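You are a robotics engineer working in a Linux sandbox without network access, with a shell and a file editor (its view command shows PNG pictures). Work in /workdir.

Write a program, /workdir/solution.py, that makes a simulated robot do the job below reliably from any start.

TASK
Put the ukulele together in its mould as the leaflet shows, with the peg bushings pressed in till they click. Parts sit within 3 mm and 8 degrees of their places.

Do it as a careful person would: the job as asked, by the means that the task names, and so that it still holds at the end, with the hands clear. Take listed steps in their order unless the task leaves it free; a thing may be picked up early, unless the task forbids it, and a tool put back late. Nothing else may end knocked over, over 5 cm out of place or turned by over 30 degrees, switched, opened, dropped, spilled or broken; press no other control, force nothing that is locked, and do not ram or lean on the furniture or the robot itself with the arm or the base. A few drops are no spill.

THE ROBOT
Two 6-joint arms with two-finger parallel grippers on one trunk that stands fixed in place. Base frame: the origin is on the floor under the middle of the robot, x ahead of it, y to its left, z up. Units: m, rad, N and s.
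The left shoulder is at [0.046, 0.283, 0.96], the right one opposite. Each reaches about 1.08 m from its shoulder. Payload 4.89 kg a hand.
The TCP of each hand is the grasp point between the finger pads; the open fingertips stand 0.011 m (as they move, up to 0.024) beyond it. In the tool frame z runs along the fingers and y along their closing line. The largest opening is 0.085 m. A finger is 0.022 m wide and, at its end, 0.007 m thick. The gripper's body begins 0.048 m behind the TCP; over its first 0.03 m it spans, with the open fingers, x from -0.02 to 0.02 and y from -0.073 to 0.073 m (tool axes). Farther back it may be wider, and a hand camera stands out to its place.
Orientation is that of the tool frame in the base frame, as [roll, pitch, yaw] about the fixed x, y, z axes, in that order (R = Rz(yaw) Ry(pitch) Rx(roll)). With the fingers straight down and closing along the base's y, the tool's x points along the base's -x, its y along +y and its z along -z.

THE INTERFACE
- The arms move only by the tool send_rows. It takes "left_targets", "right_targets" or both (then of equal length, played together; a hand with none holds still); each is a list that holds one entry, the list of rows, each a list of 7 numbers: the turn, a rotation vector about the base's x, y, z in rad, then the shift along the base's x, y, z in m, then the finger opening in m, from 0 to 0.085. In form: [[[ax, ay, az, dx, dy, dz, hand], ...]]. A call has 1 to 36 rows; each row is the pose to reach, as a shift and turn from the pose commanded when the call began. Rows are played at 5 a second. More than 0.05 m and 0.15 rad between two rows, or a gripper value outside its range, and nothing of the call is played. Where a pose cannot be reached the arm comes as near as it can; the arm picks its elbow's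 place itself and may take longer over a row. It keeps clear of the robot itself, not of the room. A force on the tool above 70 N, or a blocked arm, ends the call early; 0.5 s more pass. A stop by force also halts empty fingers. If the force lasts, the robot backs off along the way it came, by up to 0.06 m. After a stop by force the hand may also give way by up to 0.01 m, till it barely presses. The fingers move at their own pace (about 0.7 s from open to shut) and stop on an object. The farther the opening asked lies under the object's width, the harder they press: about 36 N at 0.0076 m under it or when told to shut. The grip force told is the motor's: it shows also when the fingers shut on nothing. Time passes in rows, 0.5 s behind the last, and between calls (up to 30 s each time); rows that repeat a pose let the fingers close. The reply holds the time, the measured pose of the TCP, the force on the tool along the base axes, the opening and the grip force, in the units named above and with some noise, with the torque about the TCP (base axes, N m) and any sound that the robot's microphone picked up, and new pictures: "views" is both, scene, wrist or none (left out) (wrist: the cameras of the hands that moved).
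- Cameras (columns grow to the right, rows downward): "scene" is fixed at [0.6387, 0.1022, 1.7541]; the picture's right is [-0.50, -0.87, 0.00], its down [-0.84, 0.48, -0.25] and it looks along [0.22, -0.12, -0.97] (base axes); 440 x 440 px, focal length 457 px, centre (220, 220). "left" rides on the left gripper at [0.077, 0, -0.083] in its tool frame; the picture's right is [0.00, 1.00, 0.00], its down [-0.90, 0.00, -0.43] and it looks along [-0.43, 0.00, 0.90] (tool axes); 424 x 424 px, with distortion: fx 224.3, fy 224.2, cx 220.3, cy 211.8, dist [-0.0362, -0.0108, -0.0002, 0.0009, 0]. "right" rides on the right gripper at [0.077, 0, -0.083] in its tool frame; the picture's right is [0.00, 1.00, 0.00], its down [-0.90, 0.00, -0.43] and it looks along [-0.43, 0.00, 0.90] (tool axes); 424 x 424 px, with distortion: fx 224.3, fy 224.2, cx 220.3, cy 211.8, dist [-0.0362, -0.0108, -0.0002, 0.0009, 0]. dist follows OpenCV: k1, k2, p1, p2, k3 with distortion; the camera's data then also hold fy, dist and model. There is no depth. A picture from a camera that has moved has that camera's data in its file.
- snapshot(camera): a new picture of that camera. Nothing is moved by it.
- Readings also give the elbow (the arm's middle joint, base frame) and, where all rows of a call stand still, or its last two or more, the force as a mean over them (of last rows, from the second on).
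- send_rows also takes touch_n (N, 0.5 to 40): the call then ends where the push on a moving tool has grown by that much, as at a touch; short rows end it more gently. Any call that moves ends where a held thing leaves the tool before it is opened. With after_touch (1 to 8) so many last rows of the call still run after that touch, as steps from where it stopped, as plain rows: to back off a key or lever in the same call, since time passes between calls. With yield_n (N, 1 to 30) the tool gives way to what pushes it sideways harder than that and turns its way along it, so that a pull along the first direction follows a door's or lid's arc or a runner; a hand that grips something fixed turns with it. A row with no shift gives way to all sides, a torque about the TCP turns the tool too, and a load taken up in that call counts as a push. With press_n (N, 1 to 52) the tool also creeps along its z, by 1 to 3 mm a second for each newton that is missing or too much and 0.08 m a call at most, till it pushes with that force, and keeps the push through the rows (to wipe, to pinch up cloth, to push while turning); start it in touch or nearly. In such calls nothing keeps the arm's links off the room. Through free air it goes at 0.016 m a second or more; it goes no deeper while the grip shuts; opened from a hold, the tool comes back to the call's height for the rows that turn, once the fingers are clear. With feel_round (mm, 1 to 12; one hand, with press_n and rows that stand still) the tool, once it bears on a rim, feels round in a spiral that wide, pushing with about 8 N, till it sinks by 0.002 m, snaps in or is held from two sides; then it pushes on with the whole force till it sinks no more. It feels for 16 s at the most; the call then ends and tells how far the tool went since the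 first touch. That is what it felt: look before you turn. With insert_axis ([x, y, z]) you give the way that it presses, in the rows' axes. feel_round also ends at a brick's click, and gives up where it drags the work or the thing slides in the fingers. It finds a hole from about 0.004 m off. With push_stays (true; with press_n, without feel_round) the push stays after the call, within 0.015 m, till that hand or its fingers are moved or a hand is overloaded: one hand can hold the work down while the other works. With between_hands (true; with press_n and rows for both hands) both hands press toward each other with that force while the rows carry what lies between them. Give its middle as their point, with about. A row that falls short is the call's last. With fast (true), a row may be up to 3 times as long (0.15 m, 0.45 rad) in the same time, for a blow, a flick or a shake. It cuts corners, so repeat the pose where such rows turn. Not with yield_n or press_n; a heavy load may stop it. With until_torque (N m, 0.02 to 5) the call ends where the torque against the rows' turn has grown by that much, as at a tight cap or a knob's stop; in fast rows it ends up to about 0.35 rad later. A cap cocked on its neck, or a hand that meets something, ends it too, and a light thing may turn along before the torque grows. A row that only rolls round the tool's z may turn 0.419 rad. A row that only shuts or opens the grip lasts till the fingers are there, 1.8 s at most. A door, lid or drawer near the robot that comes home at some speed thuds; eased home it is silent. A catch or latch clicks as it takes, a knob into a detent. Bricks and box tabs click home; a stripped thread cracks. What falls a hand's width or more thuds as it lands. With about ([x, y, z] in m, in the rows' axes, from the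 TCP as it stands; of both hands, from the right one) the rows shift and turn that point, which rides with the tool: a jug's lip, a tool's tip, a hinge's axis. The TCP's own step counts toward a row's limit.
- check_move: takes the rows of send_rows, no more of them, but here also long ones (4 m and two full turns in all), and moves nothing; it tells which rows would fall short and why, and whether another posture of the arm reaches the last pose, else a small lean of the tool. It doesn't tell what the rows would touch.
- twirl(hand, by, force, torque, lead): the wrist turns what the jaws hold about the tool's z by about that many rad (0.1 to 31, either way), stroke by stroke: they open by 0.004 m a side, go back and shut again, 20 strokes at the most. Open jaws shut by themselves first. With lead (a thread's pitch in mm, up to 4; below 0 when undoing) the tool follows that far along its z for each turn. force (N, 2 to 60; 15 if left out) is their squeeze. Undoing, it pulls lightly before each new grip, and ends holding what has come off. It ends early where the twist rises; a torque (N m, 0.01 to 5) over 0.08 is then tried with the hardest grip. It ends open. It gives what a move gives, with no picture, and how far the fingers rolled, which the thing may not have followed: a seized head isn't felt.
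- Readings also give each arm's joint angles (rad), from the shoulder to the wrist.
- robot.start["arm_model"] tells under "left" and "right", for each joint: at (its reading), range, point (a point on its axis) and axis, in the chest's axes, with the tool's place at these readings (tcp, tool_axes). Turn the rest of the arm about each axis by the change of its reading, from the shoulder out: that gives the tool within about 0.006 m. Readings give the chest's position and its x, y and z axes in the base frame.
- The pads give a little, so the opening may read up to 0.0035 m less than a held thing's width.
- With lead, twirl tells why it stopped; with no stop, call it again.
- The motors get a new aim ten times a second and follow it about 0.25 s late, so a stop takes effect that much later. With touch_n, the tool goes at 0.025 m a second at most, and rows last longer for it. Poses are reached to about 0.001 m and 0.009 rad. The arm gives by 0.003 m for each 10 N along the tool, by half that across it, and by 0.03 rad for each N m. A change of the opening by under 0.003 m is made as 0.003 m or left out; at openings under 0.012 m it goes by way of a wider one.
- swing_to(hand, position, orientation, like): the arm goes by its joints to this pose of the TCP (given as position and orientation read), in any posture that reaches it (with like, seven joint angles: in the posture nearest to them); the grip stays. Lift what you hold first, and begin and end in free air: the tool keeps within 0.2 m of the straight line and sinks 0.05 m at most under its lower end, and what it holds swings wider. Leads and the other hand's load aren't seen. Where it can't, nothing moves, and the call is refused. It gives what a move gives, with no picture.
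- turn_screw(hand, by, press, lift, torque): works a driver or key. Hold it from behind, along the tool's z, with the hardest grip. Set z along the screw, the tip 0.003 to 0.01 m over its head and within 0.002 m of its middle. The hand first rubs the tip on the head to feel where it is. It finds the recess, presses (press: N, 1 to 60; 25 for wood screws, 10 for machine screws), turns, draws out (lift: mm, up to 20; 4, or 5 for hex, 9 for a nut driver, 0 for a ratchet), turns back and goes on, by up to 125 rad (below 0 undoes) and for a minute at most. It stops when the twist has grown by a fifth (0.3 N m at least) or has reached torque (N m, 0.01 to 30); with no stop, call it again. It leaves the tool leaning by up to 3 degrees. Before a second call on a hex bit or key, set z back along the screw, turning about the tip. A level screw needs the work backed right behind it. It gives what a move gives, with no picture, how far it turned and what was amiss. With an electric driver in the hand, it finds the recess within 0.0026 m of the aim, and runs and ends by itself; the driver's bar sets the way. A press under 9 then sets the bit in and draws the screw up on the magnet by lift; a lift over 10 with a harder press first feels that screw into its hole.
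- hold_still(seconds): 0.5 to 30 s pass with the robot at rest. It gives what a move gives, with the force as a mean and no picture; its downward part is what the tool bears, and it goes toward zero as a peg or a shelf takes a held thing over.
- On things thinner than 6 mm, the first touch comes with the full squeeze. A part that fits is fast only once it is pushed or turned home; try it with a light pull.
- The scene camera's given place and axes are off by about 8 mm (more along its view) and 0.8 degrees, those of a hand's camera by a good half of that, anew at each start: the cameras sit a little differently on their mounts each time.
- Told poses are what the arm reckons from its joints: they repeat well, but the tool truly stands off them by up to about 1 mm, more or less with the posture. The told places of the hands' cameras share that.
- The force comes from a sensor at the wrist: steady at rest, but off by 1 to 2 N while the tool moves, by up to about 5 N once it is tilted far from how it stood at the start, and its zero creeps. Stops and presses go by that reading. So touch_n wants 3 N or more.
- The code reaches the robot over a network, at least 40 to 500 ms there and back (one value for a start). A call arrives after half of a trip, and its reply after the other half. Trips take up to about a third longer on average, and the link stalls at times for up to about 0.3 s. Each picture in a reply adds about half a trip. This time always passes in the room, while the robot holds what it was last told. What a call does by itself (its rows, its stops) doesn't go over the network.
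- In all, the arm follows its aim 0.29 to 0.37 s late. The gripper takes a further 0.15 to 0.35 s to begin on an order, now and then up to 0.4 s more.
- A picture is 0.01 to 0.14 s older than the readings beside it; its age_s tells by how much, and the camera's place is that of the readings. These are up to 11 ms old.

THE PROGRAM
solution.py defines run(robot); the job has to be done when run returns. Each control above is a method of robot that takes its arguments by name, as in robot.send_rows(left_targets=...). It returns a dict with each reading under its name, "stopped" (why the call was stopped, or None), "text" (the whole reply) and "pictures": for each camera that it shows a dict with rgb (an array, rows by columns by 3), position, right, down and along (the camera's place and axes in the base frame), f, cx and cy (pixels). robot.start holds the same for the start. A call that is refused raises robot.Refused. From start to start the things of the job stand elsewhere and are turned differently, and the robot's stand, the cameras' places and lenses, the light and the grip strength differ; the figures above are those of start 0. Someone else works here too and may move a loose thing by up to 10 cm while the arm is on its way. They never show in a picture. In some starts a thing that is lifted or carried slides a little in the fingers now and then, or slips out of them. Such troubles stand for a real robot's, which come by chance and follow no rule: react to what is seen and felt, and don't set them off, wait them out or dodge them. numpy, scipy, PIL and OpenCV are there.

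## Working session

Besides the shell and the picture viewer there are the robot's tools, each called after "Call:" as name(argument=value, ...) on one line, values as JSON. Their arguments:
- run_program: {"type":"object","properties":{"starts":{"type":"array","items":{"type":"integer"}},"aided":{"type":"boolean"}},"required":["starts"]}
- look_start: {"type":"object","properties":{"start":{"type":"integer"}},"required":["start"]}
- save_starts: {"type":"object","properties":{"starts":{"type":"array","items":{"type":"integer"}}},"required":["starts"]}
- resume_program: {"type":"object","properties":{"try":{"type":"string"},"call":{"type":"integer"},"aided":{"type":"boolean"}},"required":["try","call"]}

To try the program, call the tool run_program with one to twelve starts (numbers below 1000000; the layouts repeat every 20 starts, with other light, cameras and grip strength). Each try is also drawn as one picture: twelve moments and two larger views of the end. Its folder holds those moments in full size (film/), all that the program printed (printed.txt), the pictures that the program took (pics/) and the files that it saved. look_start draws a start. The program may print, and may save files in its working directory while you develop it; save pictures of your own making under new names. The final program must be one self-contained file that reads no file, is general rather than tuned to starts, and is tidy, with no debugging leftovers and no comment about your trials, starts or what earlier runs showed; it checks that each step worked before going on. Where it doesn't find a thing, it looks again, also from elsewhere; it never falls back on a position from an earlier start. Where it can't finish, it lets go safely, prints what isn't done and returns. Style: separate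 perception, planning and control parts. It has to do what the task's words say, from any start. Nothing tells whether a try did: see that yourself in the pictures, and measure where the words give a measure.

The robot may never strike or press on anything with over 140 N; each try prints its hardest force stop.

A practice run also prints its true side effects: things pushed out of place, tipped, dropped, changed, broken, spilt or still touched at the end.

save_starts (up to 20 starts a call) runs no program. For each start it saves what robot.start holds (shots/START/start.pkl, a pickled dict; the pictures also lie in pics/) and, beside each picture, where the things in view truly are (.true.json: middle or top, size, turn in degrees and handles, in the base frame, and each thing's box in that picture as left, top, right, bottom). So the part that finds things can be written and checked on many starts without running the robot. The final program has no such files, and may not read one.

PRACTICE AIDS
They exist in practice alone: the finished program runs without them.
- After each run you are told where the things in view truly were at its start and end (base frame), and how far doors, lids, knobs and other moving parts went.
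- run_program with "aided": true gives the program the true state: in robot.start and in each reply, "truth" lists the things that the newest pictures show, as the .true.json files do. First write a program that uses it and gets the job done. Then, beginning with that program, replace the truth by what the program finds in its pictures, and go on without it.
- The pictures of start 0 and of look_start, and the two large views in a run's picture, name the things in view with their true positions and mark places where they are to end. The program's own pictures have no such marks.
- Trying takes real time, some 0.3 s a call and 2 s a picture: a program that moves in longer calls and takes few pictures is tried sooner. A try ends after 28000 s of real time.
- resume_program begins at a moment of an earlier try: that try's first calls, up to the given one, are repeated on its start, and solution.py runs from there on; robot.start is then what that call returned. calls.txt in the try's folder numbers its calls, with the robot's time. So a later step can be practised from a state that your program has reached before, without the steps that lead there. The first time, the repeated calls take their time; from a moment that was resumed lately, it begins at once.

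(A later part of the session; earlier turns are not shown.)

```bash
cd /workdir/dev; cat src/t_job.py
```

```text
@dataclass
class Hold:
    """A part in a hand; 'up' is the direction, in the tool's frame, in which it was lifted."""
    arm: Arm
    thing: Thing
    grip: Grip
    up: np.ndarray

    @property
    def pose(self):
        return self.arm.pose @ self.grip.tool.inv

    @property
    def bulk(self):
        return self.arm.bulk(self.grip.tool.inv(part_cloud(self.thing.kind)))

    def keys(self, step):
        return self.grip.tool.inv(np.c_[np.array(step.keys) * MM, np.zeros(len(step.keys))])


HOVER = 2.5
PATIENCE = 8
STRADDLE = 7.5 * MM
SURVEY = {"left": [(-280, -190), (-290, 10), (-190, 85), (-80, 85), (30, 0), (-70, -200)],
          "right": [(190, -190), (175, 10), (55, -10), (50, -215)]}


class Job:
    """The assembly, step by step."""

    def __init__(self, robot):
        self.robot = robot
        self.arms = {side: Arm(robot, side) for side in ("left", "right")}
        self.models = {side: arm.model for side, arm in self.arms.items()}
        self.bench = self.working = self.hold = None

    # ---- getting about

    def relief(self):
        return self.bench.relief(without=self.hold and self.hold.thing)

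    def airspace(self):
        """What a hand has to clear in flight; things that are not of the kit count as 6 cm high."""
        return Relief(self.bench.floor + 0.06, self.bench.pieces())

    def hover(self, arm, pose):
        """Flies the empty hand to the pose, or as near to it as is clear and in reach."""
        arm.fly(arm.model.in_reach(clear_of(self.relief(), pose, arm.bulk(), 0.011)), self.airspace())

    def approach(self, arm, pose):
        """Brings the empty hand to a pose near by, over everything if it has to turn."""
        if abs(arm.model.posture(pose)[5] - arm.model.posture(arm.aim)[5]) > 0.15:
            self.hover(arm, pose)
        arm.sidle(pose)

    def draw_out(self):
        """Lifts the held part out of whatever it sticks in. If it has jammed there, the hand lets go of it."""
        arm, kind = self.hold.arm, self.hold.thing.kind
        sunk = -self.relief().clearance(self.hold.pose(part_cloud(kind)))
        if sunk > 2 * MM and arm.feel(arm.model.in_reach(arm.aim.shifted(Z * sunk), 0.3).p - arm.aim.p, force=15):
            self.release()
            raise Trouble(f"the {kind.name} has jammed")

    def carry(self, target):
        """Takes the held part to where the tool has this pose, slowly and low over the bench."""
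        arm, thing, bench = self.hold.arm, self.hold.thing, self.bench
        relief = Relief(bench.floor, bench.pieces(without=thing) + [bench.mould(piece) for piece in bench.CLUTTER])
        path = np.array([arm.aim.p, target.p]) if thing.kind.stand else even_path(bench, relief, arm.aim.p, target.p)
        arm.move(low_route(arm.model, relief, arm.aim, target, path, self.hold.bulk))

    def park(self, arm):
        spot_below = np.r_[arm.model.base[:2] + (0.55, 0), self.bench.floor + 0.04]
        arm.fly(vantage(arm.model, spot_below, 0.3), self.airspace())

    def nearer_side(self, point):
        return "left" if point[1] > self.bench.mould.p[1] - 0.075 else "right"

    def use(self, side):
        """Clears the bench for this arm."""
        if self.working not in (None, side):
            self.park(self.arms[self.working])
        self.working = side
        return self.arms[side]

    # ---- looking

    def view(self, side, point, distance):
        arm = self.use(side)
        self.hover(arm, vantage(arm.model, point, distance))
        return arm.look()

    def overview(self, side, shift=0):
        """Pictures of this arm's half of the bench."""
        return [self.view(side, self.bench.mould(np.array([u + shift, v + shift, 25]) * MM), 0.23) for u, v in SURVEY[side]]

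    def locate_mould(self):
        """The mould as the scene camera has it. If it doesn't show, the hands draw back for another look."""
        scene = self.robot.start["pictures"]["scene"]
        for needed in (1.35, 1.3, 1.15):
            mould, score = find_mould(Picture(scene, told_pose(scene)))
            if score > needed:
                return mould
            for arm in self.arms.values():
                arm.go(arm.aim.shifted((-0.05, 0.06 * np.sign(arm.model.base[1]), 0.02)))
            scene = self.robot.snapshot(camera="scene")["pictures"]["scene"]
        raise Trouble("the mould is not to be seen")

    def survey(self):
        """Finds the mould, calibrates both hand cameras on it, and finds the parts."""
        self.bench, pictures = Bench(self.locate_mould()), []
        for side, arm in self.arms.items():
            views = self.overview(side)
            arm.mount, mould, fit = calibrate(views, self.bench.mould)
            if fit.match < 0.55:
                raise Trouble("the hand's camera does not find the mould")
            if not pictures:
                self.bench = Bench(mould)
            arm.correct(self.bench.mould.p - mould.p)
            arm.model.floor = self.bench.floor
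            for picture in views:
                picture.tool = picture.tool.shifted(arm.offset)
                picture.aim(arm.mount)
            pictures += views
        self.bench.take_stock(pictures)
        if any(map(self.bench.missing, self.bench.SEARCH_ORDER)):
            self.bench.take_stock(self.overview("right", -35) + self.overview("left", 35))

    def views_round(self, kind, point):
        """Three pictures of the place where a part may lie."""
        side = self.nearer_side(point)
        self.use(side).asked = WIDEST
        point = np.r_[point[:2], self.bench.relief().height(point, 10) + 0.005]
        return [self.view(side, point + 0.04 * heading(angle * DEG), 0.155 + kind.radius / 2) for angle in (70, 190, 310)]

    def look_for(self, kind, seat, point, pictures):
        """Finds a missing part: in the pictures of a point if it is there, else anywhere on the bench."""
        found = [best_find(pictures, kind, self.bench, point, seat, 0.11)] if pictures else [(0, None)]
        if found[0][0] < SURE:
            wide = self.overview(self.working, 15) + self.overview(other_side(self.working), 15)
            for pose in sightings(wide, kind, self.bench, *self.bench.area, 4):
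                point = pose(kind.middle)
                found.append(best_find(self.views_round(kind, point), kind, self.bench, point, seat, 0.035))
                if found[-1][0] > SURE:
                    break
        score, thing = max(found, key=lambda entry: entry[0])
        if score < LIKELY:
            raise Trouble(f"no {kind.name} is to be found")
        self.bench.add(thing)
        return thing

    def look_closely(self, arm, thing, tool):
        """Measures a loose thing once more, from behind the pose that is to take it."""
        pictures = []
        if thing.kind.is_long:
            self.hover(arm, looking(thing.middle, 0.09 + thing.kind.radius, tool.R))
            pictures.append(arm.look())
        elif thing.astray:
            pictures.append(self.view(arm.side, thing.middle, 0.13))
        self.hover(arm, stepped_back(tool, 0.015))
        pose = relocate(thing, pictures + [arm.look()], self.bench)
        if pose is None and not thing.confirmed:
            raise Trouble(f"the {thing.kind.name} does not show where it was")
        thing.pose = pose or thing.pose

    def sight(self):
        """Measures how the part sits in the fingers. Returns the picture, with the part hidden."""
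        arm, kind, grip = self.hold.arm, self.hold.thing.kind, self.hold.grip
        picture = arm.look()
        pose = measure_held(picture, kind, self.hold.pose, grip.point, arm.pose.R @ self.hold.up)
        if pose is None:
            raise Trouble(f"the {kind.name} is not in the fingers")
        self.hold.grip = Grip(grip.pinch, pose.inv @ arm.pose)
        picture.hide(pose, kind.pieces)
        return picture

    def find_seat(self, pictures, step, host, place, thing):
        """The pose that a part should take, as these pictures have it; 'place' is that pose in its host."""
        point = host.pose(place.p)
        for picture in pictures:
            cover(picture, [other for other in self.bench.things if other not in (host, thing)], point[2] + step.sunk * MM)
        shape = step.landmarks or (host.kind.shape if host.kind is MOULD else host.kind.shape.on_any_ground)
        return measure_host(pictures, shape, host.pose, point) @ place

    def seated_pose(self, picture, step, host, thing):
        """The pose in which a picture shows the part in its seat; None if it doesn't."""
        kind, around, picture = step.kind, picture.twin(), picture.twin()
        around.hide(host.pose @ step.seat, kind.pieces)
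        seat = self.find_seat([around], step, host, step.seat, thing)
        cover(picture, [other for other in self.bench.things if other is not thing], seat(kind.corners)[:, 2].max())
        pose = measure_seated(picture, step, seat)
        if pose is None or np.linalg.norm(pose(kind.corners) - seat(kind.corners), axis=1).max() > 2.5 * MM:
            return None
        return pose

    # ---- taking a part and setting it down

    def pinch(self, arm, thing, grip, pose):
        """Closes the fingers on the thing, which is at this pose."""
        arm.fingers(0)
        if not grip.width - min(3.5 * MM, grip.width / 2) < arm.opening < grip.width + 2.5 * MM:
            raise Trouble(f"the fingers missed the {thing.kind.name}")
        self.hold = Hold(arm, thing, Grip(grip.pinch, pinched(grip, pose.inv @ arm.pose)), way_out(arm.pose) @ arm.pose.R)
        arm.holds = True

    def take(self, arm, thing, grip):
        """Takes a loose thing from above."""
        arm.asked = grip.opening
        self.look_closely(arm, thing, thing.pose @ grip.tool)
        tool = thing.pose @ grip.tool
        arm.sidle(clear_of(self.relief(), tool, arm.bulk(), 5 * MM))
        is_flat = thing.astray and np.ptp(thing.pose(thing.kind.corners)[:, 2]) < 5.5 * MM
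        if arm.feel(tool.p - arm.aim.p - Z * is_flat * MM, force=4):
            if arm.pose.p[2] > tool.p[2] + (1.5 + thing.astray) * MM:
                raise Trouble(f"the fingers met something at the {thing.kind.name}")
            arm.go(arm.aim.shifted(Z * 0.7 * MM))
        elif thing.kind.pocket and not thing.astray:
            arm.settle(tool, grip.tool.inv(grip.point)[None], 0.25 * MM, along=tool.R[:, 1])
        self.pinch(arm, thing, grip, thing.pose)
        if thing.astray:
            self.draw_out()

    def release(self):
        hold, self.hold = self.hold, None
        hold.thing.pose = hold.arm.held_at @ hold.grip.tool.inv
        hold.arm.loosen()

    def set_down(self, tool):
        """Carries the held part to where the tool has this pose, lowers it till it bears, and lets go."""
        arm = self.hold.arm
        self.carry(clear_of(self.relief(), tool, self.hold.bulk, 6 * MM))
        arm.feel(Z * (tool.p[2] - arm.aim.p[2] - 3 * MM), force=2.5, pace=0.002)
        self.release()

    def rise(self, arm):
        """Lifts the open hand off what it has set down."""
        arm.go(arm.model.in_reach(arm.aim.shifted(way_out(arm.aim) * 0.02), 0.3), 0.008)

    def let_go(self, planner):
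        """Sets down what is held, where it came from if that is in reach, and lifts the hand clear."""
        arm = self.hold.arm if self.hold else self.arms[self.working]
        try:
            if arm.holds:
                grip = self.hold.grip
                stops = [stop for stop in (self.hold.thing.pose, *planner.stops) if planner.setting(arm.side, grip, stop) < np.inf]
                self.set_down(stops[0] @ grip.tool if stops else arm.aim.shifted(-Z * self.relief().clearance(arm.aim(self.hold.bulk))))
        except Trouble as trouble:
            print(f"{planner.kind.name}: {trouble}")
        if self.hold:
            self.release()
        elif not arm.asked:
            arm.loosen()
        self.rise(arm)

    def ferry(self, arm, brace, plan):
        """Takes a brace aslant and sets it down on the free bench."""
        arm.asked, way = plan.opening, way_out(plan.tool) * 0.016
        self.approach(arm, plan.tool.shifted(way))
        if arm.feel(-way):
            arm.go(arm.aim.shifted(Z * 0.7 * MM))
        arm.fingers(0)
        if not 4 * MM < arm.opening < 14 * MM:
            raise Trouble(f"the fingers missed the {brace.kind.name}")
        self.hold, arm.holds = Hold(arm, brace, Grip(brace.kind.pinches[0], brace.pose.inv @ arm.pose), -Z), True
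        self.set_down(plan.landing.shifted(-Z * 3 * MM))
        arm.fingers(0.022)

    def shove(self, arm, thing, poses):
        """Moves a part along the bench with the shut fingers."""
        self.approach(arm, poses[0].shifted(Z * 0.012))
        arm.feel(-Z * 0.012)
        arm.play(poses[1:], touch_n=12)
        thing.pose = thing.pose.shifted((arm.pose.p - poses[0].p) * (1, 1, 0))

    def bring_near(self, brace):
        """Brings a brace that lies too far off for a square grip nearer to the free bench."""
        arm = self.use("left")
        for has_looked in (False, True):
            ferry = plan_ferry(self.bench, arm.model, brace)
            shove = None if ferry else plan_shove(self.bench, arm.model, brace)
            if not ferry and not shove:
                raise Trouble(f"the {brace.kind.name} is out of reach")
            arm.asked = ferry.opening if ferry else 0.0
            if not has_looked:
                self.look_closely(arm, brace, ferry.tool if ferry else shove[0])
        if ferry:
            self.ferry(arm, brace, ferry)
        else:
            self.shove(arm, brace, shove)

    def restage(self, thing, planner):
        """Brings a part that can't go to its seat as it lies into a better pose."""
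        side = self.nearer_side(thing.middle)
        if lies_far(self.bench, thing):
            self.bring_near(thing)
        elif plan := planner.detour():
            self.take(self.use(plan.side), thing, plan.grip)
            self.set_down(plan.goal @ self.hold.grip.tool)
        elif poses := plan_sweep(self.bench, self.models[side], thing):
            arm = self.use(side)
            arm.asked = 0.0
            self.hover(arm, poses[0])
            self.shove(arm, thing, poses)
        else:
            raise Trouble(f"there is no way to take the {thing.kind.name}")
        self.rise(self.arms[self.working])

    def hand_over(self, plan):
        """Passes the held part to the other hand."""
        giver, taker, thing = self.hold.arm, self.arms[plan.side], self.hold.thing
        self.carry(plan.meeting @ self.hold.grip.tool)
        self.sight()
        pose = self.hold.pose
        tool = pose @ plan.grip.tool
        near = backed(tool, 0.05)
        if pose.apart(plan.meeting)[1] > 8 * DEG or not taker.model.reaches(tool, near):
            raise Trouble(f"the {thing.kind.name} has turned in the fingers")
        taker.asked = plan.grip.opening + RELEASE_GAP
        taker.fly(self.aside(taker, near), self.airspace())
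        try:
            taker.move(straight(taker.aim, near, 0.03) + straight(near, tool, 0.008))
            self.pinch(taker, thing, plan.grip, pose)
        except Trouble:
            self.withdraw(taker)
            raise
        self.working = plan.side
        self.withdraw(giver)
        taker.fingers(0)

    @staticmethod
    def aside(arm, pose):
        """A pose above this one and toward the arm's own side."""
        return arm.model.in_reach(pose.shifted((0, 0.13 * np.sign(arm.model.base[1]), 0.07)))

    def withdraw(self, arm):
        """Takes a hand away from a part that the other one holds."""
        arm.fingers(0.02)
        away = backed(arm.aim, 0.05)
        arm.move(straight(arm.aim, away, 0.015) + straight(away, self.aside(arm, away), 0.03))
        self.park(arm)

    # ---- putting it in

    def lower(self, step, seat, width):
        """Lowers the held part from over its seat. Returns whether it went in."""
        arm, grip = self.hold.arm, self.hold.grip
        tool = seat @ grip.tool
        depth = max(step.drop * MM, overlap(tool, (grip.width, grip.slack), self.relief())) if step.drop else -1.5 * MM

        def is_in():
            x, y, z = self.hold.pose.p - seat.p
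            return z + max(0.0, np.hypot(x, y) - MM) < (depth if step.drop else step.early * MM) + 1.5 * MM

        over = (seat @ (step.lead or Pose()) @ grip.tool).shifted(Z * (step.entry + HOVER) * MM)
        arm.sidle(over)
        arm.settle(over, self.hold.keys(step), step.play * MM)
        if step.lead and (arm.feel(-Z * step.entry * MM, pace=0.002) or arm.play([tool.shifted(Z * HOVER * MM)], touch_n=6)):
            return False
        for force in (3, 6) if step.drop else (4,):
            arm.feel(Z * (tool.p[2] + depth - arm.aim.p[2]), force=force, pace=0.002)
            if is_in():
                break
        if not is_in() and step.nudge:
            arm.push(step.nudge, 8)
            if step.kind is PEG and self.hold.thing.astray:
                self.twist_in(is_in)
            if not is_in():
                arm.feel_round(width)
                arm.push(step.nudge, 5)
            arm.ease_off()
        if step.kind is NUT and abs(drift := seat.inv(self.hold.pose.p)[1]) > MM:
            arm.feel(-seat.R[:, 1] * drift, force=8)
        return is_in()

    def twist_in(self, is_in):
        """Turns a peg to and fro on its slot, till it drops in."""
        arm, axis = self.hold.arm, Pose(self.hold.pose.p)
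        local = axis.inv @ arm.aim
        for angle in np.array([1, 2, 1, 0, -1, -2, -3, -4, -2, 0, 2, 3, 4, 2, 0]) * 6 * DEG:
            end = axis @ Pose(R=turn(Z * angle)) @ local
            if not is_in() and arm.model.reaches(end):
                arm.push(4, 5, end)

    def rock_in(self, step, seat, short):
        """Rocks a brace into its notches, feeling for the far one's back. Returns whether it went in."""
        arm, grip = self.hold.arm, self.hold.grip
        plan = plan_rocking(arm.model, step.kind, seat, grip, short)
        if not plan:
            raise Trouble(f"the {step.kind.name} cannot be brought to its seat")
        entry, way, onward = plan
        arm.sidle(entry[0])
        arm.settle(entry[0], self.hold.keys(step), step.play * MM)
        unloaded = arm.force[2]
        arm.go(entry[1], 1.2 * MM)
        if not arm.feel(onward * (short + 3.5) * MM, force=4, pace=MM):
            return False
        miss = onward * (onward @ (arm.pose.p - way[0].p))
        if arm.play([pose.shifted(miss) for a, b in zip(way, way[1:]) for pose in straight(a, b, 1.2 * MM)]):
            return False
        bears = arm.feel(Z * ((seat @ grip.tool).p[2] - arm.aim.p[2] - 4.5 * MM), force=9, pace=0.002)
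        return (bears or arm.force[2] > unloaded + 2.5) and (self.hold.pose.p - seat.p)[2] < 1.3 * MM

    def insert(self, step, host, place):
        """Carries the held part over its seat and lowers it in. Returns the seat."""
        arm, thing, relief = self.hold.arm, self.hold.thing, self.relief()
        for attempt in range(2 if thing.kind in BRACES else 4):
            pictures = []
            for back, *aside in step.views:
                view = stepped_back(host.pose @ place @ self.hold.grip.tool, (step.entry + HOVER) * MM, back * MM)
                view = view.shifted(host.pose.R[:, :2] @ aside * MM)
                view = arm.model.in_reach(clear_of(relief, view, self.hold.bulk, 5 * MM), 0.1)
                if attempt or pictures:
                    arm.sidle(view)
                else:
                    self.carry(view)
                pictures.append(self.sight())
            seat = self.find_seat(pictures, step, host, place, thing)
            if self.rock_in(step, seat, 2.2 + attempt) if thing.kind in BRACES else self.lower(step, seat, 1 + attempt):
                return seat
            self.draw_out()
        raise Trouble(f"the {thing.kind.name} does not go in")

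    def shake_down(self, arm):
        """Sways a bushing that has caught on the rim of its hole till it drops in under the fingertips."""
        middle = arm.aim
        for offset in (0, 1, -1, 0, 1.5, -1.5, 0.5, -0.5):
            arm.fingers(STRADDLE)
            if arm.opening < STRADDLE + 2.5 * MM:
                arm.go(middle)
                return
            start = middle.shifted(ahead(middle) * offset * MM)
            arm.move([start.shifted(Z * MM), start])
            arm.fingers(0.017)
            arm.move([start.shifted(start.R[:, 1] * y * MM) for y in (1, 2, 3, 3.5, 3.5, 1, -1, -2, -3, -3.5, -3.5, 0)])
        raise Trouble("the bushing does not drop into its hole")

    def press_home(self, arm, seat):
        """Presses on a bushing's flange, a fingertip to each side of the post, till it clicks or stands flush."""
        over, heights = arm.aim, []
        for force in (34, 40, 46):
            arm.feel(-Z * 0.008, pace=0.002)
            heights.append(arm.pose(hand_cloud(round(STRADDLE / MM))[0])[:, 2].min() - seat(BUSHING.corners)[:, 2].max())
            clicked = heights[-1] < heights[0] - 1.3 * MM
            if not clicked and heights[-1] < 4.5 * MM:
                clicked = "snap" in arm.push(force, 9)
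                arm.ease_off()
            arm.fingers(0.014)
            arm.go(over, 0.004)
            if clicked:
                return
            arm.fingers(STRADDLE)
        if heights[-1] > 0:
            raise Trouble("the bushing did not click")

    def inspect(self, arm, step, host, thing):
        """Looks whether the part sits in its seat."""
        relief, kind = self.relief(), step.kind
        above = clear_of(relief, arm.aim, arm.bulk(), 0.012)
        if kind.is_long:
            arm.go(above, 0.015)
            picture = self.view(arm.side, thing.middle, 0.09 + kind.radius)
        else:
            arm.sidle(clear_of(relief, stepped_back(above, 0), arm.bulk(), 0.012))
            picture = arm.look()
        pose = self.seated_pose(picture, step, host, thing)
        if pose is None:
            raise Trouble(f"the {kind.name} does not show in its place")
        thing.pose = pose

    def fit(self, step, thing, host, plan):
        """Takes a part, puts it in and checks that it sits."""
        if plan.fetch:
            self.take(self.use(other_side(plan.side)), thing, plan.fetch)
            self.hand_over(plan)
        else:
            self.take(self.use(plan.side), thing, plan.grip)
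        arm = self.hold.arm
        seat = self.insert(step, host, host.pose.inv @ plan.goal)
        self.release()
        thing.pose = seat
        if step.kind is BUSHING:
            self.shake_down(arm)
            self.press_home(arm, seat)
        thing.seated = True
        self.inspect(arm, step, host, thing)

    # ---- a whole step

    def look_again(self, step, host, thing):
        """Finds a part anew, be it in its seat or anywhere else."""
        kind, seat = step.kind, host.pose @ step.seat
        self.bench.things.remove(thing)
        pictures = self.views_round(kind, thing.middle)
        if np.hypot(*(thing.middle - seat(kind.middle))[:2]) < 0.05 and (thing.seated or kind is not BUSHING):
            poses = list(filter(None, (self.seated_pose(picture, step, host, thing) for picture in pictures)))
            if len(poses) > 1:
                self.bench.things.append(Thing(kind, poses[0].toward(poses[1], 0.5), seated=True))
                return self.bench.things[-1]
        found = self.look_for(kind, seat, thing.middle, pictures)
        found.pose = read_like(kind, found.pose, thing.pose)
        found.confirmed = np.linalg.norm(found.middle - thing.middle) < 3 * MM
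        return found

    def next_part(self, step, host):
        """A loose part for the step. One that has not been seen yet is looked for."""
        for thing in self.bench.of_kind(step.kind, False):
            return thing
        self.bench.album = []
        return self.look_for(step.kind, host.pose @ step.seat, None, [])

    def do(self, step):
        """Seats one part. Whenever something goes wrong, it lets go, looks again and starts afresh."""
        host, mishaps = self.bench.of_kind(step.host, True)[0], 0
        thing = self.next_part(step, host)
        self.bench.blot(thing)
        for _ in range(20):
            planner = Planner(self.bench, self.models, thing, step, host.pose)
            try:
                if plan := planner.direct(thing.pose):
                    return self.fit(step, thing, host, plan)
                self.restage(thing, planner)
            except Trouble as trouble:
                print(f"{step.kind.name}: {trouble}")
                self.let_go(planner)
                mishaps += 1
            thing = self.look_again(step, host, thing)
            if thing.seated:
                return
            if mishaps == PATIENCE:
                break
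        raise Trouble(f"the {step.kind.name} could not be put in")

    def stand_clear(self):
        if self.bench and self.working:
            self.park(self.arms[self.working])


def run(robot):
    job, steps = Job(robot), leaflet()
    try:
        job.survey()
        while steps:
            job.do(steps[0])
            steps.pop(0)
    except Trouble as trouble:
        print(f"Stopped: {trouble}. Not put in: {', '.join(step.kind.name for step in steps)}.")
    try:
        job.stand_clear()
    except Trouble as trouble:
        print(f"The hand is not clear: {trouble}.")
```

```bash
cd /workdir/dev; cat src/h_bench.py src/i_astray.py
```

```text
MOUNT_PRIOR = np.array([4, 4, 8, 7, 7, 7]) * MM
FEW_EDGES = 12


def fit_fingers(picture):
    """How a hand's camera sits, from the look of its fingers alone, as a twist of the mount."""
    views = [(picture, finger_edges(picture.opening), lambda twist: CAMERA_MOUNT.nudged(twist).inv)]
    sideways = (-7, -3.5, 0, 3.5, 7)
    starts = [np.r_[x, y, z, 0, 0, 0] * MM for x in sideways for y in sideways for z in (-14, -7, 0, 7, 14)]
    fits = [fit_edges(views, MOUNT_PRIOR * (1, 1, 1, 0, 0, 0), (4, 2), start) for start in starts]
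    fits = [fit_edges(views, MOUNT_PRIOR, (3, 2, 1.5), fit.values) for fit in sorted(fits, key=lambda f: -f.match)[:8]]
    return max(fits, key=lambda fit: fit.match).values


def calibrate(pictures, mould):
    """Finds how a hand's camera sits, and where the mould stands, from several views of it."""
    fingers = [picture.twin(uncovered=True) for picture in pictures[:3]]
    twist = fit_fingers(fingers[0])
    for picture in pictures:
        picture.aim(CAMERA_MOUNT.nudged(twist))
    middle = mould(MOULD.middle)
    stances = [standing(MOULD, mould.p[2] + step) for step in np.arange(-30, 31, 7.5) * MM]
    yaws = mould.yaw + np.arange(-4, 4.1, 0.5) * DEG
    mould = Search(pictures, MOULD, middle - 0.045, middle + 0.045).best(stances, yaws=yaws)[0][1]
    views = [(picture, finger_edges(picture.opening), lambda v: CAMERA_MOUNT.nudged(v[:6]).inv) for picture in fingers]
    views += [(picture, MOULD.shape,
               lambda v, tool=picture.tool: (tool @ CAMERA_MOUNT.nudged(v[:6])).inv @ mould.nudged(v[6:]))
              for picture in pictures]
    fit = fit_edges(views, np.r_[MOUNT_PRIOR, sureness(5, 5, 0.03, 1)], (6, 4, 3, 2, 1.5, 1.5), np.r_[twist, np.zeros(6)])
    found = mould.nudged(fit.values[6:])
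    return CAMERA_MOUNT.nudged(fit.values[:6]), Pose.level(found.p, found.yaw), fit


@dataclass(eq=False)
class Thing:
    """Something on the bench.

    A part is 'astray' if it doesn't stand as the kit is laid out, and 'confirmed' once a search has found it unmoved.
    """
    kind: Kind
    pose: Pose
    seated: bool = False
    astray: bool = False
    confirmed: bool = False

    @property
    def shape(self):
        return self.kind.look(self.pose) if self.astray else self.kind.shape.above(self.kind.pocket)

    @property
    def middle(self):
        return self.pose(self.kind.middle)

    @property
    def pieces(self):
        return [self.pose(piece) for piece in self.kind.pieces]


class Relief:
    """How high things stand on the bench, as a map."""

    def __init__(self, floor, pieces):
        corners = np.concatenate(pieces)[:, :2]
        self.corner, self.size = corners.min(0) - 0.09, np.int32((np.ptp(corners, axis=0) + 0.18) / MM)
        self.heights = np.full(self.size[::-1], floor, np.float32)
        for piece in sorted(pieces, key=lambda piece: piece[:, 2].max()):
            outline = cv2.convexHull(np.int32((piece[:, :2] - self.corner) / MM * 16))
            cv2.fillConvexPoly(self.heights, outline, float(max(piece[:, 2].max(), floor)), shift=4)
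        self.widened = {0: self.heights}

    def height(self, points, margin_mm=0):
        """The height of the highest thing within the margin of each point, or the lowest for a margin below 0."""
        if margin_mm not in self.widened:
            form = cv2.MORPH_ELLIPSE if margin_mm <= 10 else cv2.MORPH_RECT
            widen = cv2.dilate if margin_mm > 0 else cv2.erode
            self.widened[margin_mm] = widen(self.heights, cv2.getStructuringElement(form, (2 * abs(margin_mm) + 1,) * 2))
        cells = np.clip(np.rint((points[..., :2] - self.corner) / MM).astype(int), 0, self.size - 1)
        return self.widened[margin_mm][cells[..., 1], cells[..., 0]]

    def clearance(self, points, margin_mm=0):
        return float(np.min(points[..., 2] - self.height(points, margin_mm)))


def cover(picture, things, level):
    """Hides what the things cover of all that lies under this level."""
    picture.hide(Pose(), [np.maximum(piece, (-9, -9, level)) for thing in things for piece in thing.pieces
                          if piece[:, 2].max() > level + 1.5 * MM], margin=1)


def best_views(pictures, point, count=3):
    return sorted(pictures, key=lambda picture: -picture.view_of(point))[:count]


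def lying_frame(kind, pose):
    """Axes at a brace's middle, with y along it toward the robot's left and z up, and its half sizes."""
    along = pose.R[:, 1] * np.sign(pose.R[:, 1] @ (-0.4, 1, 0))
    up = max(pose.R.T[::2], key=lambda axis: abs(axis[2]))
    up = up * np.sign(up[2])
    frame = Pose(pose(kind.middle), np.c_[cross(along, up), along, up])
    return frame, frame.inv(pose(kind.corners)).max(0)


def rested(kind, pose, ground):
    """The pose in which a brace at this place comes to rest on the ground."""
    frame, half = lying_frame(kind, pose)
    marks = np.linspace(-half[1], half[1], 81)
    heights = ground.height(frame(np.outer(marks, Y)), 1)
    slopes = np.tan(np.arange(-20, 20.1, 0.1) * DEG)
    levels = (heights - np.outer(slopes, marks)).max(1)
    best = np.argmin(levels + 1e-3 * np.abs(slopes))
    R = turn(Z * (bearing(frame.R[:, 1]) - np.pi / 2)) @ turn(X * np.arctan(slopes[best]))
    return Pose(np.r_[frame.p[:2], levels[best] + half[2]], R) @ frame.inv @ pose


def evenness(picture, kind, pose):
    """Near 1 if a brace's top has one colour from end to end, and that colour ends with it."""
    frame, half = lying_frame(kind, pose)
    marks = np.r_[np.linspace(-1, 1, 30) * (half[1] - 2.5 * MM), np.array([-1, 1]) * (half[1] + 4 * MM)]
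    pixels = picture.project(frame(np.outer(marks, Y) + half * Z))
    colours, shown = picture.sample(picture.log, pixels), picture.shows(pixels)
    if shown[:30].sum() < 10:
        return 0.3
    change = colours - np.median(colours[:30][shown[:30]], axis=0)
    alike = (np.ptp(change, axis=1) < 0.12) & (np.abs(change.mean(1)) < 0.25)
    return alike[:30][shown[:30]].mean() ** 3 * 0.6 ** np.sum(alike[30:] | ~shown[30:])


def spot(pictures, kind, bench, low, high, count, earlier=()):
    """The poses of up to count parts that stand as they are laid out, between two corners, best first."""
    prior, stances, ground = sureness(3, 0.3, kind.slant, 5), bench.stances(kind), bench.relief()
    starts = Search(pictures, kind, low, high, earlier).best(stances, count + 4)
    if kind in BRACES:
        middle = starts[0][1](kind.middle)
        near = Search(pictures, kind, middle - 0.015, middle + 0.015)
        starts += [near.best([stance])[0] for stance in stances]
    found = []
    for score, pose in starts:
        if score > 0.35:
            views = best_views(pictures, pose(kind.middle))
            for spans in [(5, 3), (3, 2, 1.5)][kind not in BRACES:]:
                pose = rested(kind, pose, ground) if kind in BRACES else pose
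                pose, fit = refit(kind.shape.above(kind.pocket), pose, pivot_of(kind, pose), views, prior, spans)
            if fit.match > kind.likeness and fit.seen > 15:
                even = max(evenness(view, kind, pose) for view in views) if kind in BRACES else 1
                found.append((score * fit.match * even, pose))
    chosen = []
    for _, pose in sorted(found, key=lambda entry: -entry[0]):
        if all(np.linalg.norm(pose(kind.middle) - other(kind.middle)) > 0.007 for other in chosen):
            chosen.append(pose)
    return chosen[:count]


class Bench:
    """What is known to stand on the bench.

    'homes' are the poses of the big parts on their stands, and the 'album' shows the bench as it was found.
    Beyond the kit, to both sides, other things may stand: the 'CLUTTER'.
    """
    SEARCH_ORDER = [SOUNDBOARD, NECK, TRAY, FRETBOARD, RACK, LONG_BRACE, SHORT_BRACE, BRIDGE, SADDLE, NUT,
                    BUSHING, PEG, PIN]
    CLUTTER = [block(-550, -215, 300, 400, 0, 45), block(410, -100, 300, 600, 0, 45)]

    def __init__(self, mould):
        self.mould, self.floor = mould, mould.p[2]
        self.things = [Thing(MOULD, mould, seated=True)]
        self.homes, self.album = {}, []
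        corners = self.places((-400, 300), (-320, 160))
        self.area = corners.min(0), corners.max(0)

    def of_kind(self, kind, seated):
        return [thing for thing in self.things if thing.kind is kind and thing.seated == seated]

    def missing(self, kind):
        return (4 if kind in (PEG, BUSHING, PIN) else 1) - sum(thing.kind is kind for thing in self.things)

    def pieces(self, without=None):
        return [piece for thing in self.things if thing is not without for piece in thing.pieces]

    def relief(self, without=None):
        return Relief(self.floor, self.pieces(without))

    def places(self, along, across):
        """Points on the bench at all pairs of these distances (mm) from the mould's origin."""
        return self.mould(np.array(list(product(along, across, (0,)))) * MM)

    def stances(self, kind):
        found = [standing(kind, self.floor + rest * MM) for rest in kind.rests]
        if kind in BRACES:
            found += [standing(kind, self.floor + rest * MM, turn(Y * np.pi / 2)) for rest in (0, 8)]
        return found

    def take_stock(self, pictures):
        """Looks in the pictures for all that is missing."""
        self.album += [picture.twin() for picture in pictures]
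        hidden = []
        for kind in filter(self.missing, self.SEARCH_ORDER):
            for thing in self.things:
                if thing not in hidden and (thing.kind.pinches or thing.seated):
                    hidden.append(thing)
                    for picture in pictures:
                        picture.hide(thing.pose, thing.kind.pieces, margin=0)
            for pose in spot(pictures, kind, self, *self.area, self.missing(kind)):
                self.add(Thing(kind, pose))

    def add(self, thing):
        """Notes a part, and the stand under it. A peg hides its button, but its pocket holds that along the tray."""
        kind = thing.kind
        for tray in self.of_kind(TRAY, False):
            if kind is PEG and not thing.astray and thing.pose.p[2] > self.floor + 2 * MM:
                thing.pose = Pose.level(thing.pose.p, tray.pose.yaw)
        if kind.stand and kind not in self.homes and not thing.astray:
            self.homes[kind] = thing.pose
            self.things.append(Thing(kind.stand, Pose.level(thing.middle, self.mould.yaw).at_height(self.floor)))
        self.things.append(thing)

    def blot(self, thing):
        """Takes a part out of the album, since it is not the bench's own."""
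        for picture in self.album:
            picture.hide(thing.pose, thing.kind.pieces)


def relocate(thing, pictures, bench):
    """The pose of a loose thing that should still lie where it was; None if it doesn't."""
    kind = thing.kind
    for picture in pictures:
        cover(picture, [other for other in bench.things if other is not thing], thing.pose(kind.corners)[:, 2].max())
    yaw = 0 if kind.is_round and abs(thing.pose.R[2, 2]) > 0.9 else 2
    pose, fit = refit(thing.shape, thing.pose, pivot_of(kind, thing.pose), pictures,
                      sureness(2, 0.45, kind.slant, yaw), (6, 4, 2.5, 1.5, 1.5)[2 * thing.astray:])
    return pose if fit.match > 0.5 - 0.1 * thing.astray and fit.seen > 10 else None


def agreement(picture, shape, pose, span=1.0):
    """The share of a part's edges that show within a span (pixels); its ends count as much as its sides."""
    placed = picture.camera.inv @ pose
    edges = shape(placed.inv.p)
    edges = edges.only(picture.shows(picture.pixels(placed(edges.point))))
    if len(edges.point) < 3:
        return 0.0
    edges, shares = balanced(edges)
    offset, weight = picture.find_edges(*picture.normals(edges, placed), edges.tint, max(span, 1.5))
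    return float(shares @ ((np.abs(offset) < span) & (weight > 0.2)) / shares.sum())


def measure_held(picture, kind, expected, point, up):
    """The pose of a part that should be in the fingers, though it may have slid; None if it doesn't show.

    'up' is the direction in which the part was lifted off its ground; its place is surest that way.
    If the fingers hide it, it is taken to be where they pinched it.
    """
    across = picture.tool.R[:, 1]
    pivot = Pose(expected(point), np.c_[cross(across, up), across, up])
    shape, local = kind.in_hand or kind.shape.on_any_ground, pivot.inv @ expected
    roll, pitch = (2, 2) if kind is PIN else (0.5, 0.25 if kind in BRACES else 0.8)
    prior = np.array([1.5 * MM, 0.5 * MM, 0.4 * MM, roll * DEG, pitch * DEG, 0.5 * DEG])
    pose, fit = refit(shape, expected, pivot, [picture], prior, (4, 3, 2, 1.5, 1.5))
    if fit.seen < FEW_EDGES:
        return expected
    best = agreement(picture, shape, pose)
    if best < 0.8:
        pitches = range(-30, 31, 3) if kind in (PIN, *BRACES) else (0, -3, 3)
        slides = [np.array([x * MM, 0, z * MM, 0, pitch * DEG, 0])
                  for x, z, pitch in product(range(-8, 9, 2), (0, -2, -4, -6), pitches)]
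        slides.sort(key=lambda slide: np.linalg.norm(slide * (10, 0, 10, 0, 0.3, 0))
                    - agreement(picture, shape, pivot.nudged(slide) @ local, 2.5))
        needed = max(best + 0.15, 0.85) if best > 0.45 else 0.6
        loose = prior + (0, 0, 0.8 * MM, 0, 1.2 * DEG, 0)
        for slide in slides[:6]:
            moved = pivot.nudged(slide)
            other, fit = refit(shape, moved @ local, moved, [picture], loose, (3, 2, 1.5, 1.5))
            if fit.seen >= FEW_EDGES and (score := agreement(picture, shape, other)) > needed:
                pose, best, needed = other, score, score + 0.02
    return pose if best > 0.45 else None


def measure_host(pictures, shape, pose, point):
    """Where a seated part is, as these pictures have it, most surely near the point."""
    prior, pivot = sureness(1.2, 0.6, 0.15, 0.3), Pose(point, pose.R)
    found, fit = refit(shape, pose, pivot, pictures, prior, (4, 3, 2, 1.5, 1.5))
    for angle in np.arange(6) * np.pi / 3:
        if fit.match < 0.8:
            other = refit(shape, pose, pivot, pictures, prior, (3, 2, 1.5, 1.5), np.r_[heading(angle) * 2 * MM, 0, 0, 0])
            if other[1].match > fit.match + 0.1:
                found, fit = other
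    return found if fit.match > 0.4 and fit.seen > 10 else pose


def shows_dot(picture, seat):
    """Whether the pale dot on a pin's head shows within two millimetres of where it belongs."""
    steps = np.arange(-2, 2.1, 0.5) * MM
    shifts = np.array(list(product(steps, steps, (0,))))
    marks = np.array([0 * Z] + [3 * heading(angle) for angle in np.arange(8) * np.pi / 4]) + PIN_DOT * Z
    light = picture.sample(picture.log, picture.project(seat(marks * MM) + shifts[:, None])).mean(2)
    return np.max(light[:, 0] - light[:, 1:].max(1)) > 0.35


def measure_seated(picture, step, seat):
    """The pose of a part that should be in its seat; None if it doesn't show there."""
    kind = step.kind
    if kind is PIN:
        return seat if shows_dot(picture, seat) else None
    yaw = 0 if kind.is_round else 2
    shape = kind.shape.above(step.sunk).on_any_ground
    pose = refit(shape, seat, pivot_of(kind, seat), [picture], sureness(1.5, 0.5, 0.3, yaw), (4, 3, 2, 1.5, 1.5))[0]
    return pose if agreement(picture, shape, pose) > 0.68 else None


# How well a part that is found anew has to match: plainly, surely, and at the least.
PLAIN, SURE, LIKELY = 0.88, 0.73, 0.58


def middle_over_origin(kind, pose):
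    return pose.shifted(-pose(kind.middle) * (1, 1, 0))


def climb(pictures, kind, pose, earlier):
    """Raises and tilts a pose, in ever smaller steps, toward where the part shows best."""
    middle = pose(kind.middle)
    reach, tilt = 0.012 + kind.radius / 5, min(0.3, 0.014 / kind.radius)
    near = Search(pictures, kind, middle - reach, middle + reach, earlier)
    for scale in (1, 1, 0.5, 0.25):
        pivot = pivot_of(kind, pose)
        twists = np.array(list(product((0,), (0,), *[(0, -1, 1)] * 3, (0,)))) * (0, 0, 0.007, tilt, tilt, 0) * scale
        stances = [middle_over_origin(kind, pivot.nudged(twist) @ pivot.inv @ pose) for twist in twists]
        pose = near.best(stances, yaws=np.array([0, -0.3, 0.3]) * tilt * scale, anyhow=True)[0][1]
    return pose


def likeness(pictures, thing):
    """How well a thing shows, as a mean over the pictures that have it in view."""
    shape = thing.shape if thing.astray else thing.shape.on_any_ground
    shares = [agreement(picture, shape, thing.pose) for picture in pictures if picture.view_of(thing.middle)]
    return sum(shares) / max(len(shares), 1.5)


def is_borne(kind, pose, ground, slack, sunk=0.0):
    """Whether a part in this pose neither floats over the ground nor sticks in it."""
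    points = pose(part_cloud(kind))
    return (ground.clearance(points, 3) < slack
            and np.percentile(points[:, 2] - ground.height(points, -2), 20) > -slack - sunk)


def leanings(kind):
    """The turns in which a part may lie with one end propped up."""
    sizes = np.ptp(kind.corners, axis=0)
    signs = (1,) if kind.turns == 2 and not kind.is_round else (1, -1)
    for R, sign in product(kind.lies, signs):
        along = R[:, sizes.argmax()]
        for rise in np.arange(0.013, min(0.6 * sizes.max(), 0.075), 0.014) if abs(along[2]) < 0.5 else ():
            yield turn(unit(cross(Z, along)) * sign * np.arcsin(rise / sizes.max())) @ R


def sightings(pictures, kind, bench, low, high, count, propped=False):
    """Poses between two corners in which a part may lie or lean, on any side and on any level, best first."""
    for picture, other in product(pictures, bench.things):
        if other.kind is kind:
            picture.hide(other.pose, kind.pieces)
    ground = bench.relief()
    top = ground.height(np.stack(np.meshgrid(*map(np.arange, low[:2], high[:2], (0.005, 0.005))), -1)).max()
    levels = np.arange(bench.floor, min(top + 0.006, bench.floor + 0.074), 0.0067)
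    search = Search(pictures, kind, low, high, bench.album)
    found = []
    for R in leanings(kind) if propped else kind.lies:
        stances = [standing(kind, level, R) for level in levels[::1 + propped]]
        stances = [stance for stance in stances if stance(kind.middle)[2] < top + 0.03]
        found += search.best(stances, 2 * count, anyhow=True) if stances else []
    return [pose for _, pose in sorted(found, key=lambda entry: -entry[0])
            if is_borne(kind, pose, ground, 0.008 + kind.radius / 4)][:count]


def rolled_level(kind, pose):
    """A round part's pose, rolled about its axis so that its x is level, or a peg's y if that is nearer.

    If its axis is upright, its x comes to lie along the base's y.
    """
    if kind.is_round and abs(pose.R[2, 2]) < 0.97:
        return pose @ Pose(R=turn(Z * wrap(bearing(pose.R[2]) - np.pi / 2, np.pi / 2 if kind.turns else 2 * np.pi)))
    return pose if kind.turns else pose @ Pose(R=turn(Z * bearing(pose.R[1])))


def read_like(kind, pose, before):
    """A bar looks the same from above and below, so on its side its top is taken to point as it did before."""
    if kind in BARS and pose.tilt > 1 and pose.R[:, 2] @ before.R[:, 2] < 0:
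        return pose @ Pose(2 * kind.middle, turn(X * np.pi))
    return pose


def laid_flat(kind, pose, ground):
    """The pose, squared to the nearest way in which the part can lie and set on the ground."""
    up = max((lie[2] for lie in kind.lies), key=lambda up: up @ pose.R[2])
    R = pose.R @ turn_between(up, pose.R[2])
    pose = Pose(pose(kind.middle) - R @ kind.middle, R)
    points = pose(part_cloud(kind))
    under = points[points[:, 2] < points[:, 2].min() + 2 * MM]
    level = max(np.percentile(ground.height(under, -1), 80), ground.height(pose(kind.middle), -2))
    return pose.shifted(Z * (level - points[:, 2].min()))


def rediscover(pictures, kind, bench, around, seat, reach, propped=False):
    """The likeliest place of a part that has come to lie anyhow near a point, as (score, thing).

    What shows in the album already is taken for the bench's own. Only near its seat may it stick in something.
    """
    ground, low, high = bench.relief(), around - reach, around + reach
    starts = sightings(pictures, kind, bench, low, high, 5, propped)
    guesses = [(0.08, Thing(kind, pose)) for pose in spot(pictures, kind, bench, low, high, 2, bench.album)]
    for start in starts + [seat] * bool(np.all(np.abs(seat(kind.middle) - around) < reach)):
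        views, before = (best_views(group, start(kind.middle)) for group in (pictures, bench.album))

        def fitted(pose, prior):
            pose = refit(kind.look(pose), pose, pivot_of(kind, pose), views, prior, (3, 2, 1.5, 1.5))[0]
            spins = np.arange(0, 180, 8) * DEG if kind is PEG and pose.tilt < 0.2 else [0]
            things = [Thing(kind, rolled_level(kind, pose @ Pose(R=turn(Z * spin))), astray=True) for spin in spins]
            return max(things, key=lambda thing: likeness(views, thing))

        free = fitted(climb(views, kind, start, before), sureness(2, 2, 4, 3))
        guesses += [(0, free), *((0.06, fitted(laid_flat(kind, pose, ground), sureness(3, 0.4, 0.2, 5)))
                                 for pose in (start, free.pose))]
    best, found = 0.0, None
    for bonus, thing in guesses:
        views, before = (best_views(group, thing.middle) for group in (pictures, bench.album))
        score = bonus + likeness(views, thing) - max(0.0, likeness(before, thing) - 0.3)
        sunk = 0.025 if np.linalg.norm(thing.middle - seat(kind.middle)) < 0.018 else kind.pocket * MM * (not thing.astray)
        if score > best and is_borne(kind, thing.pose, ground, 3.5 * MM, sunk):
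            best, found = score, thing
    return best, found


def best_find(*search):
    """As rediscover, but unless the part plainly lies flat it may also lean on something."""
    flat = rediscover(*search)
    return flat if flat[0] > PLAIN else max(flat, rediscover(*search, propped=True), key=lambda entry: entry[0])
```

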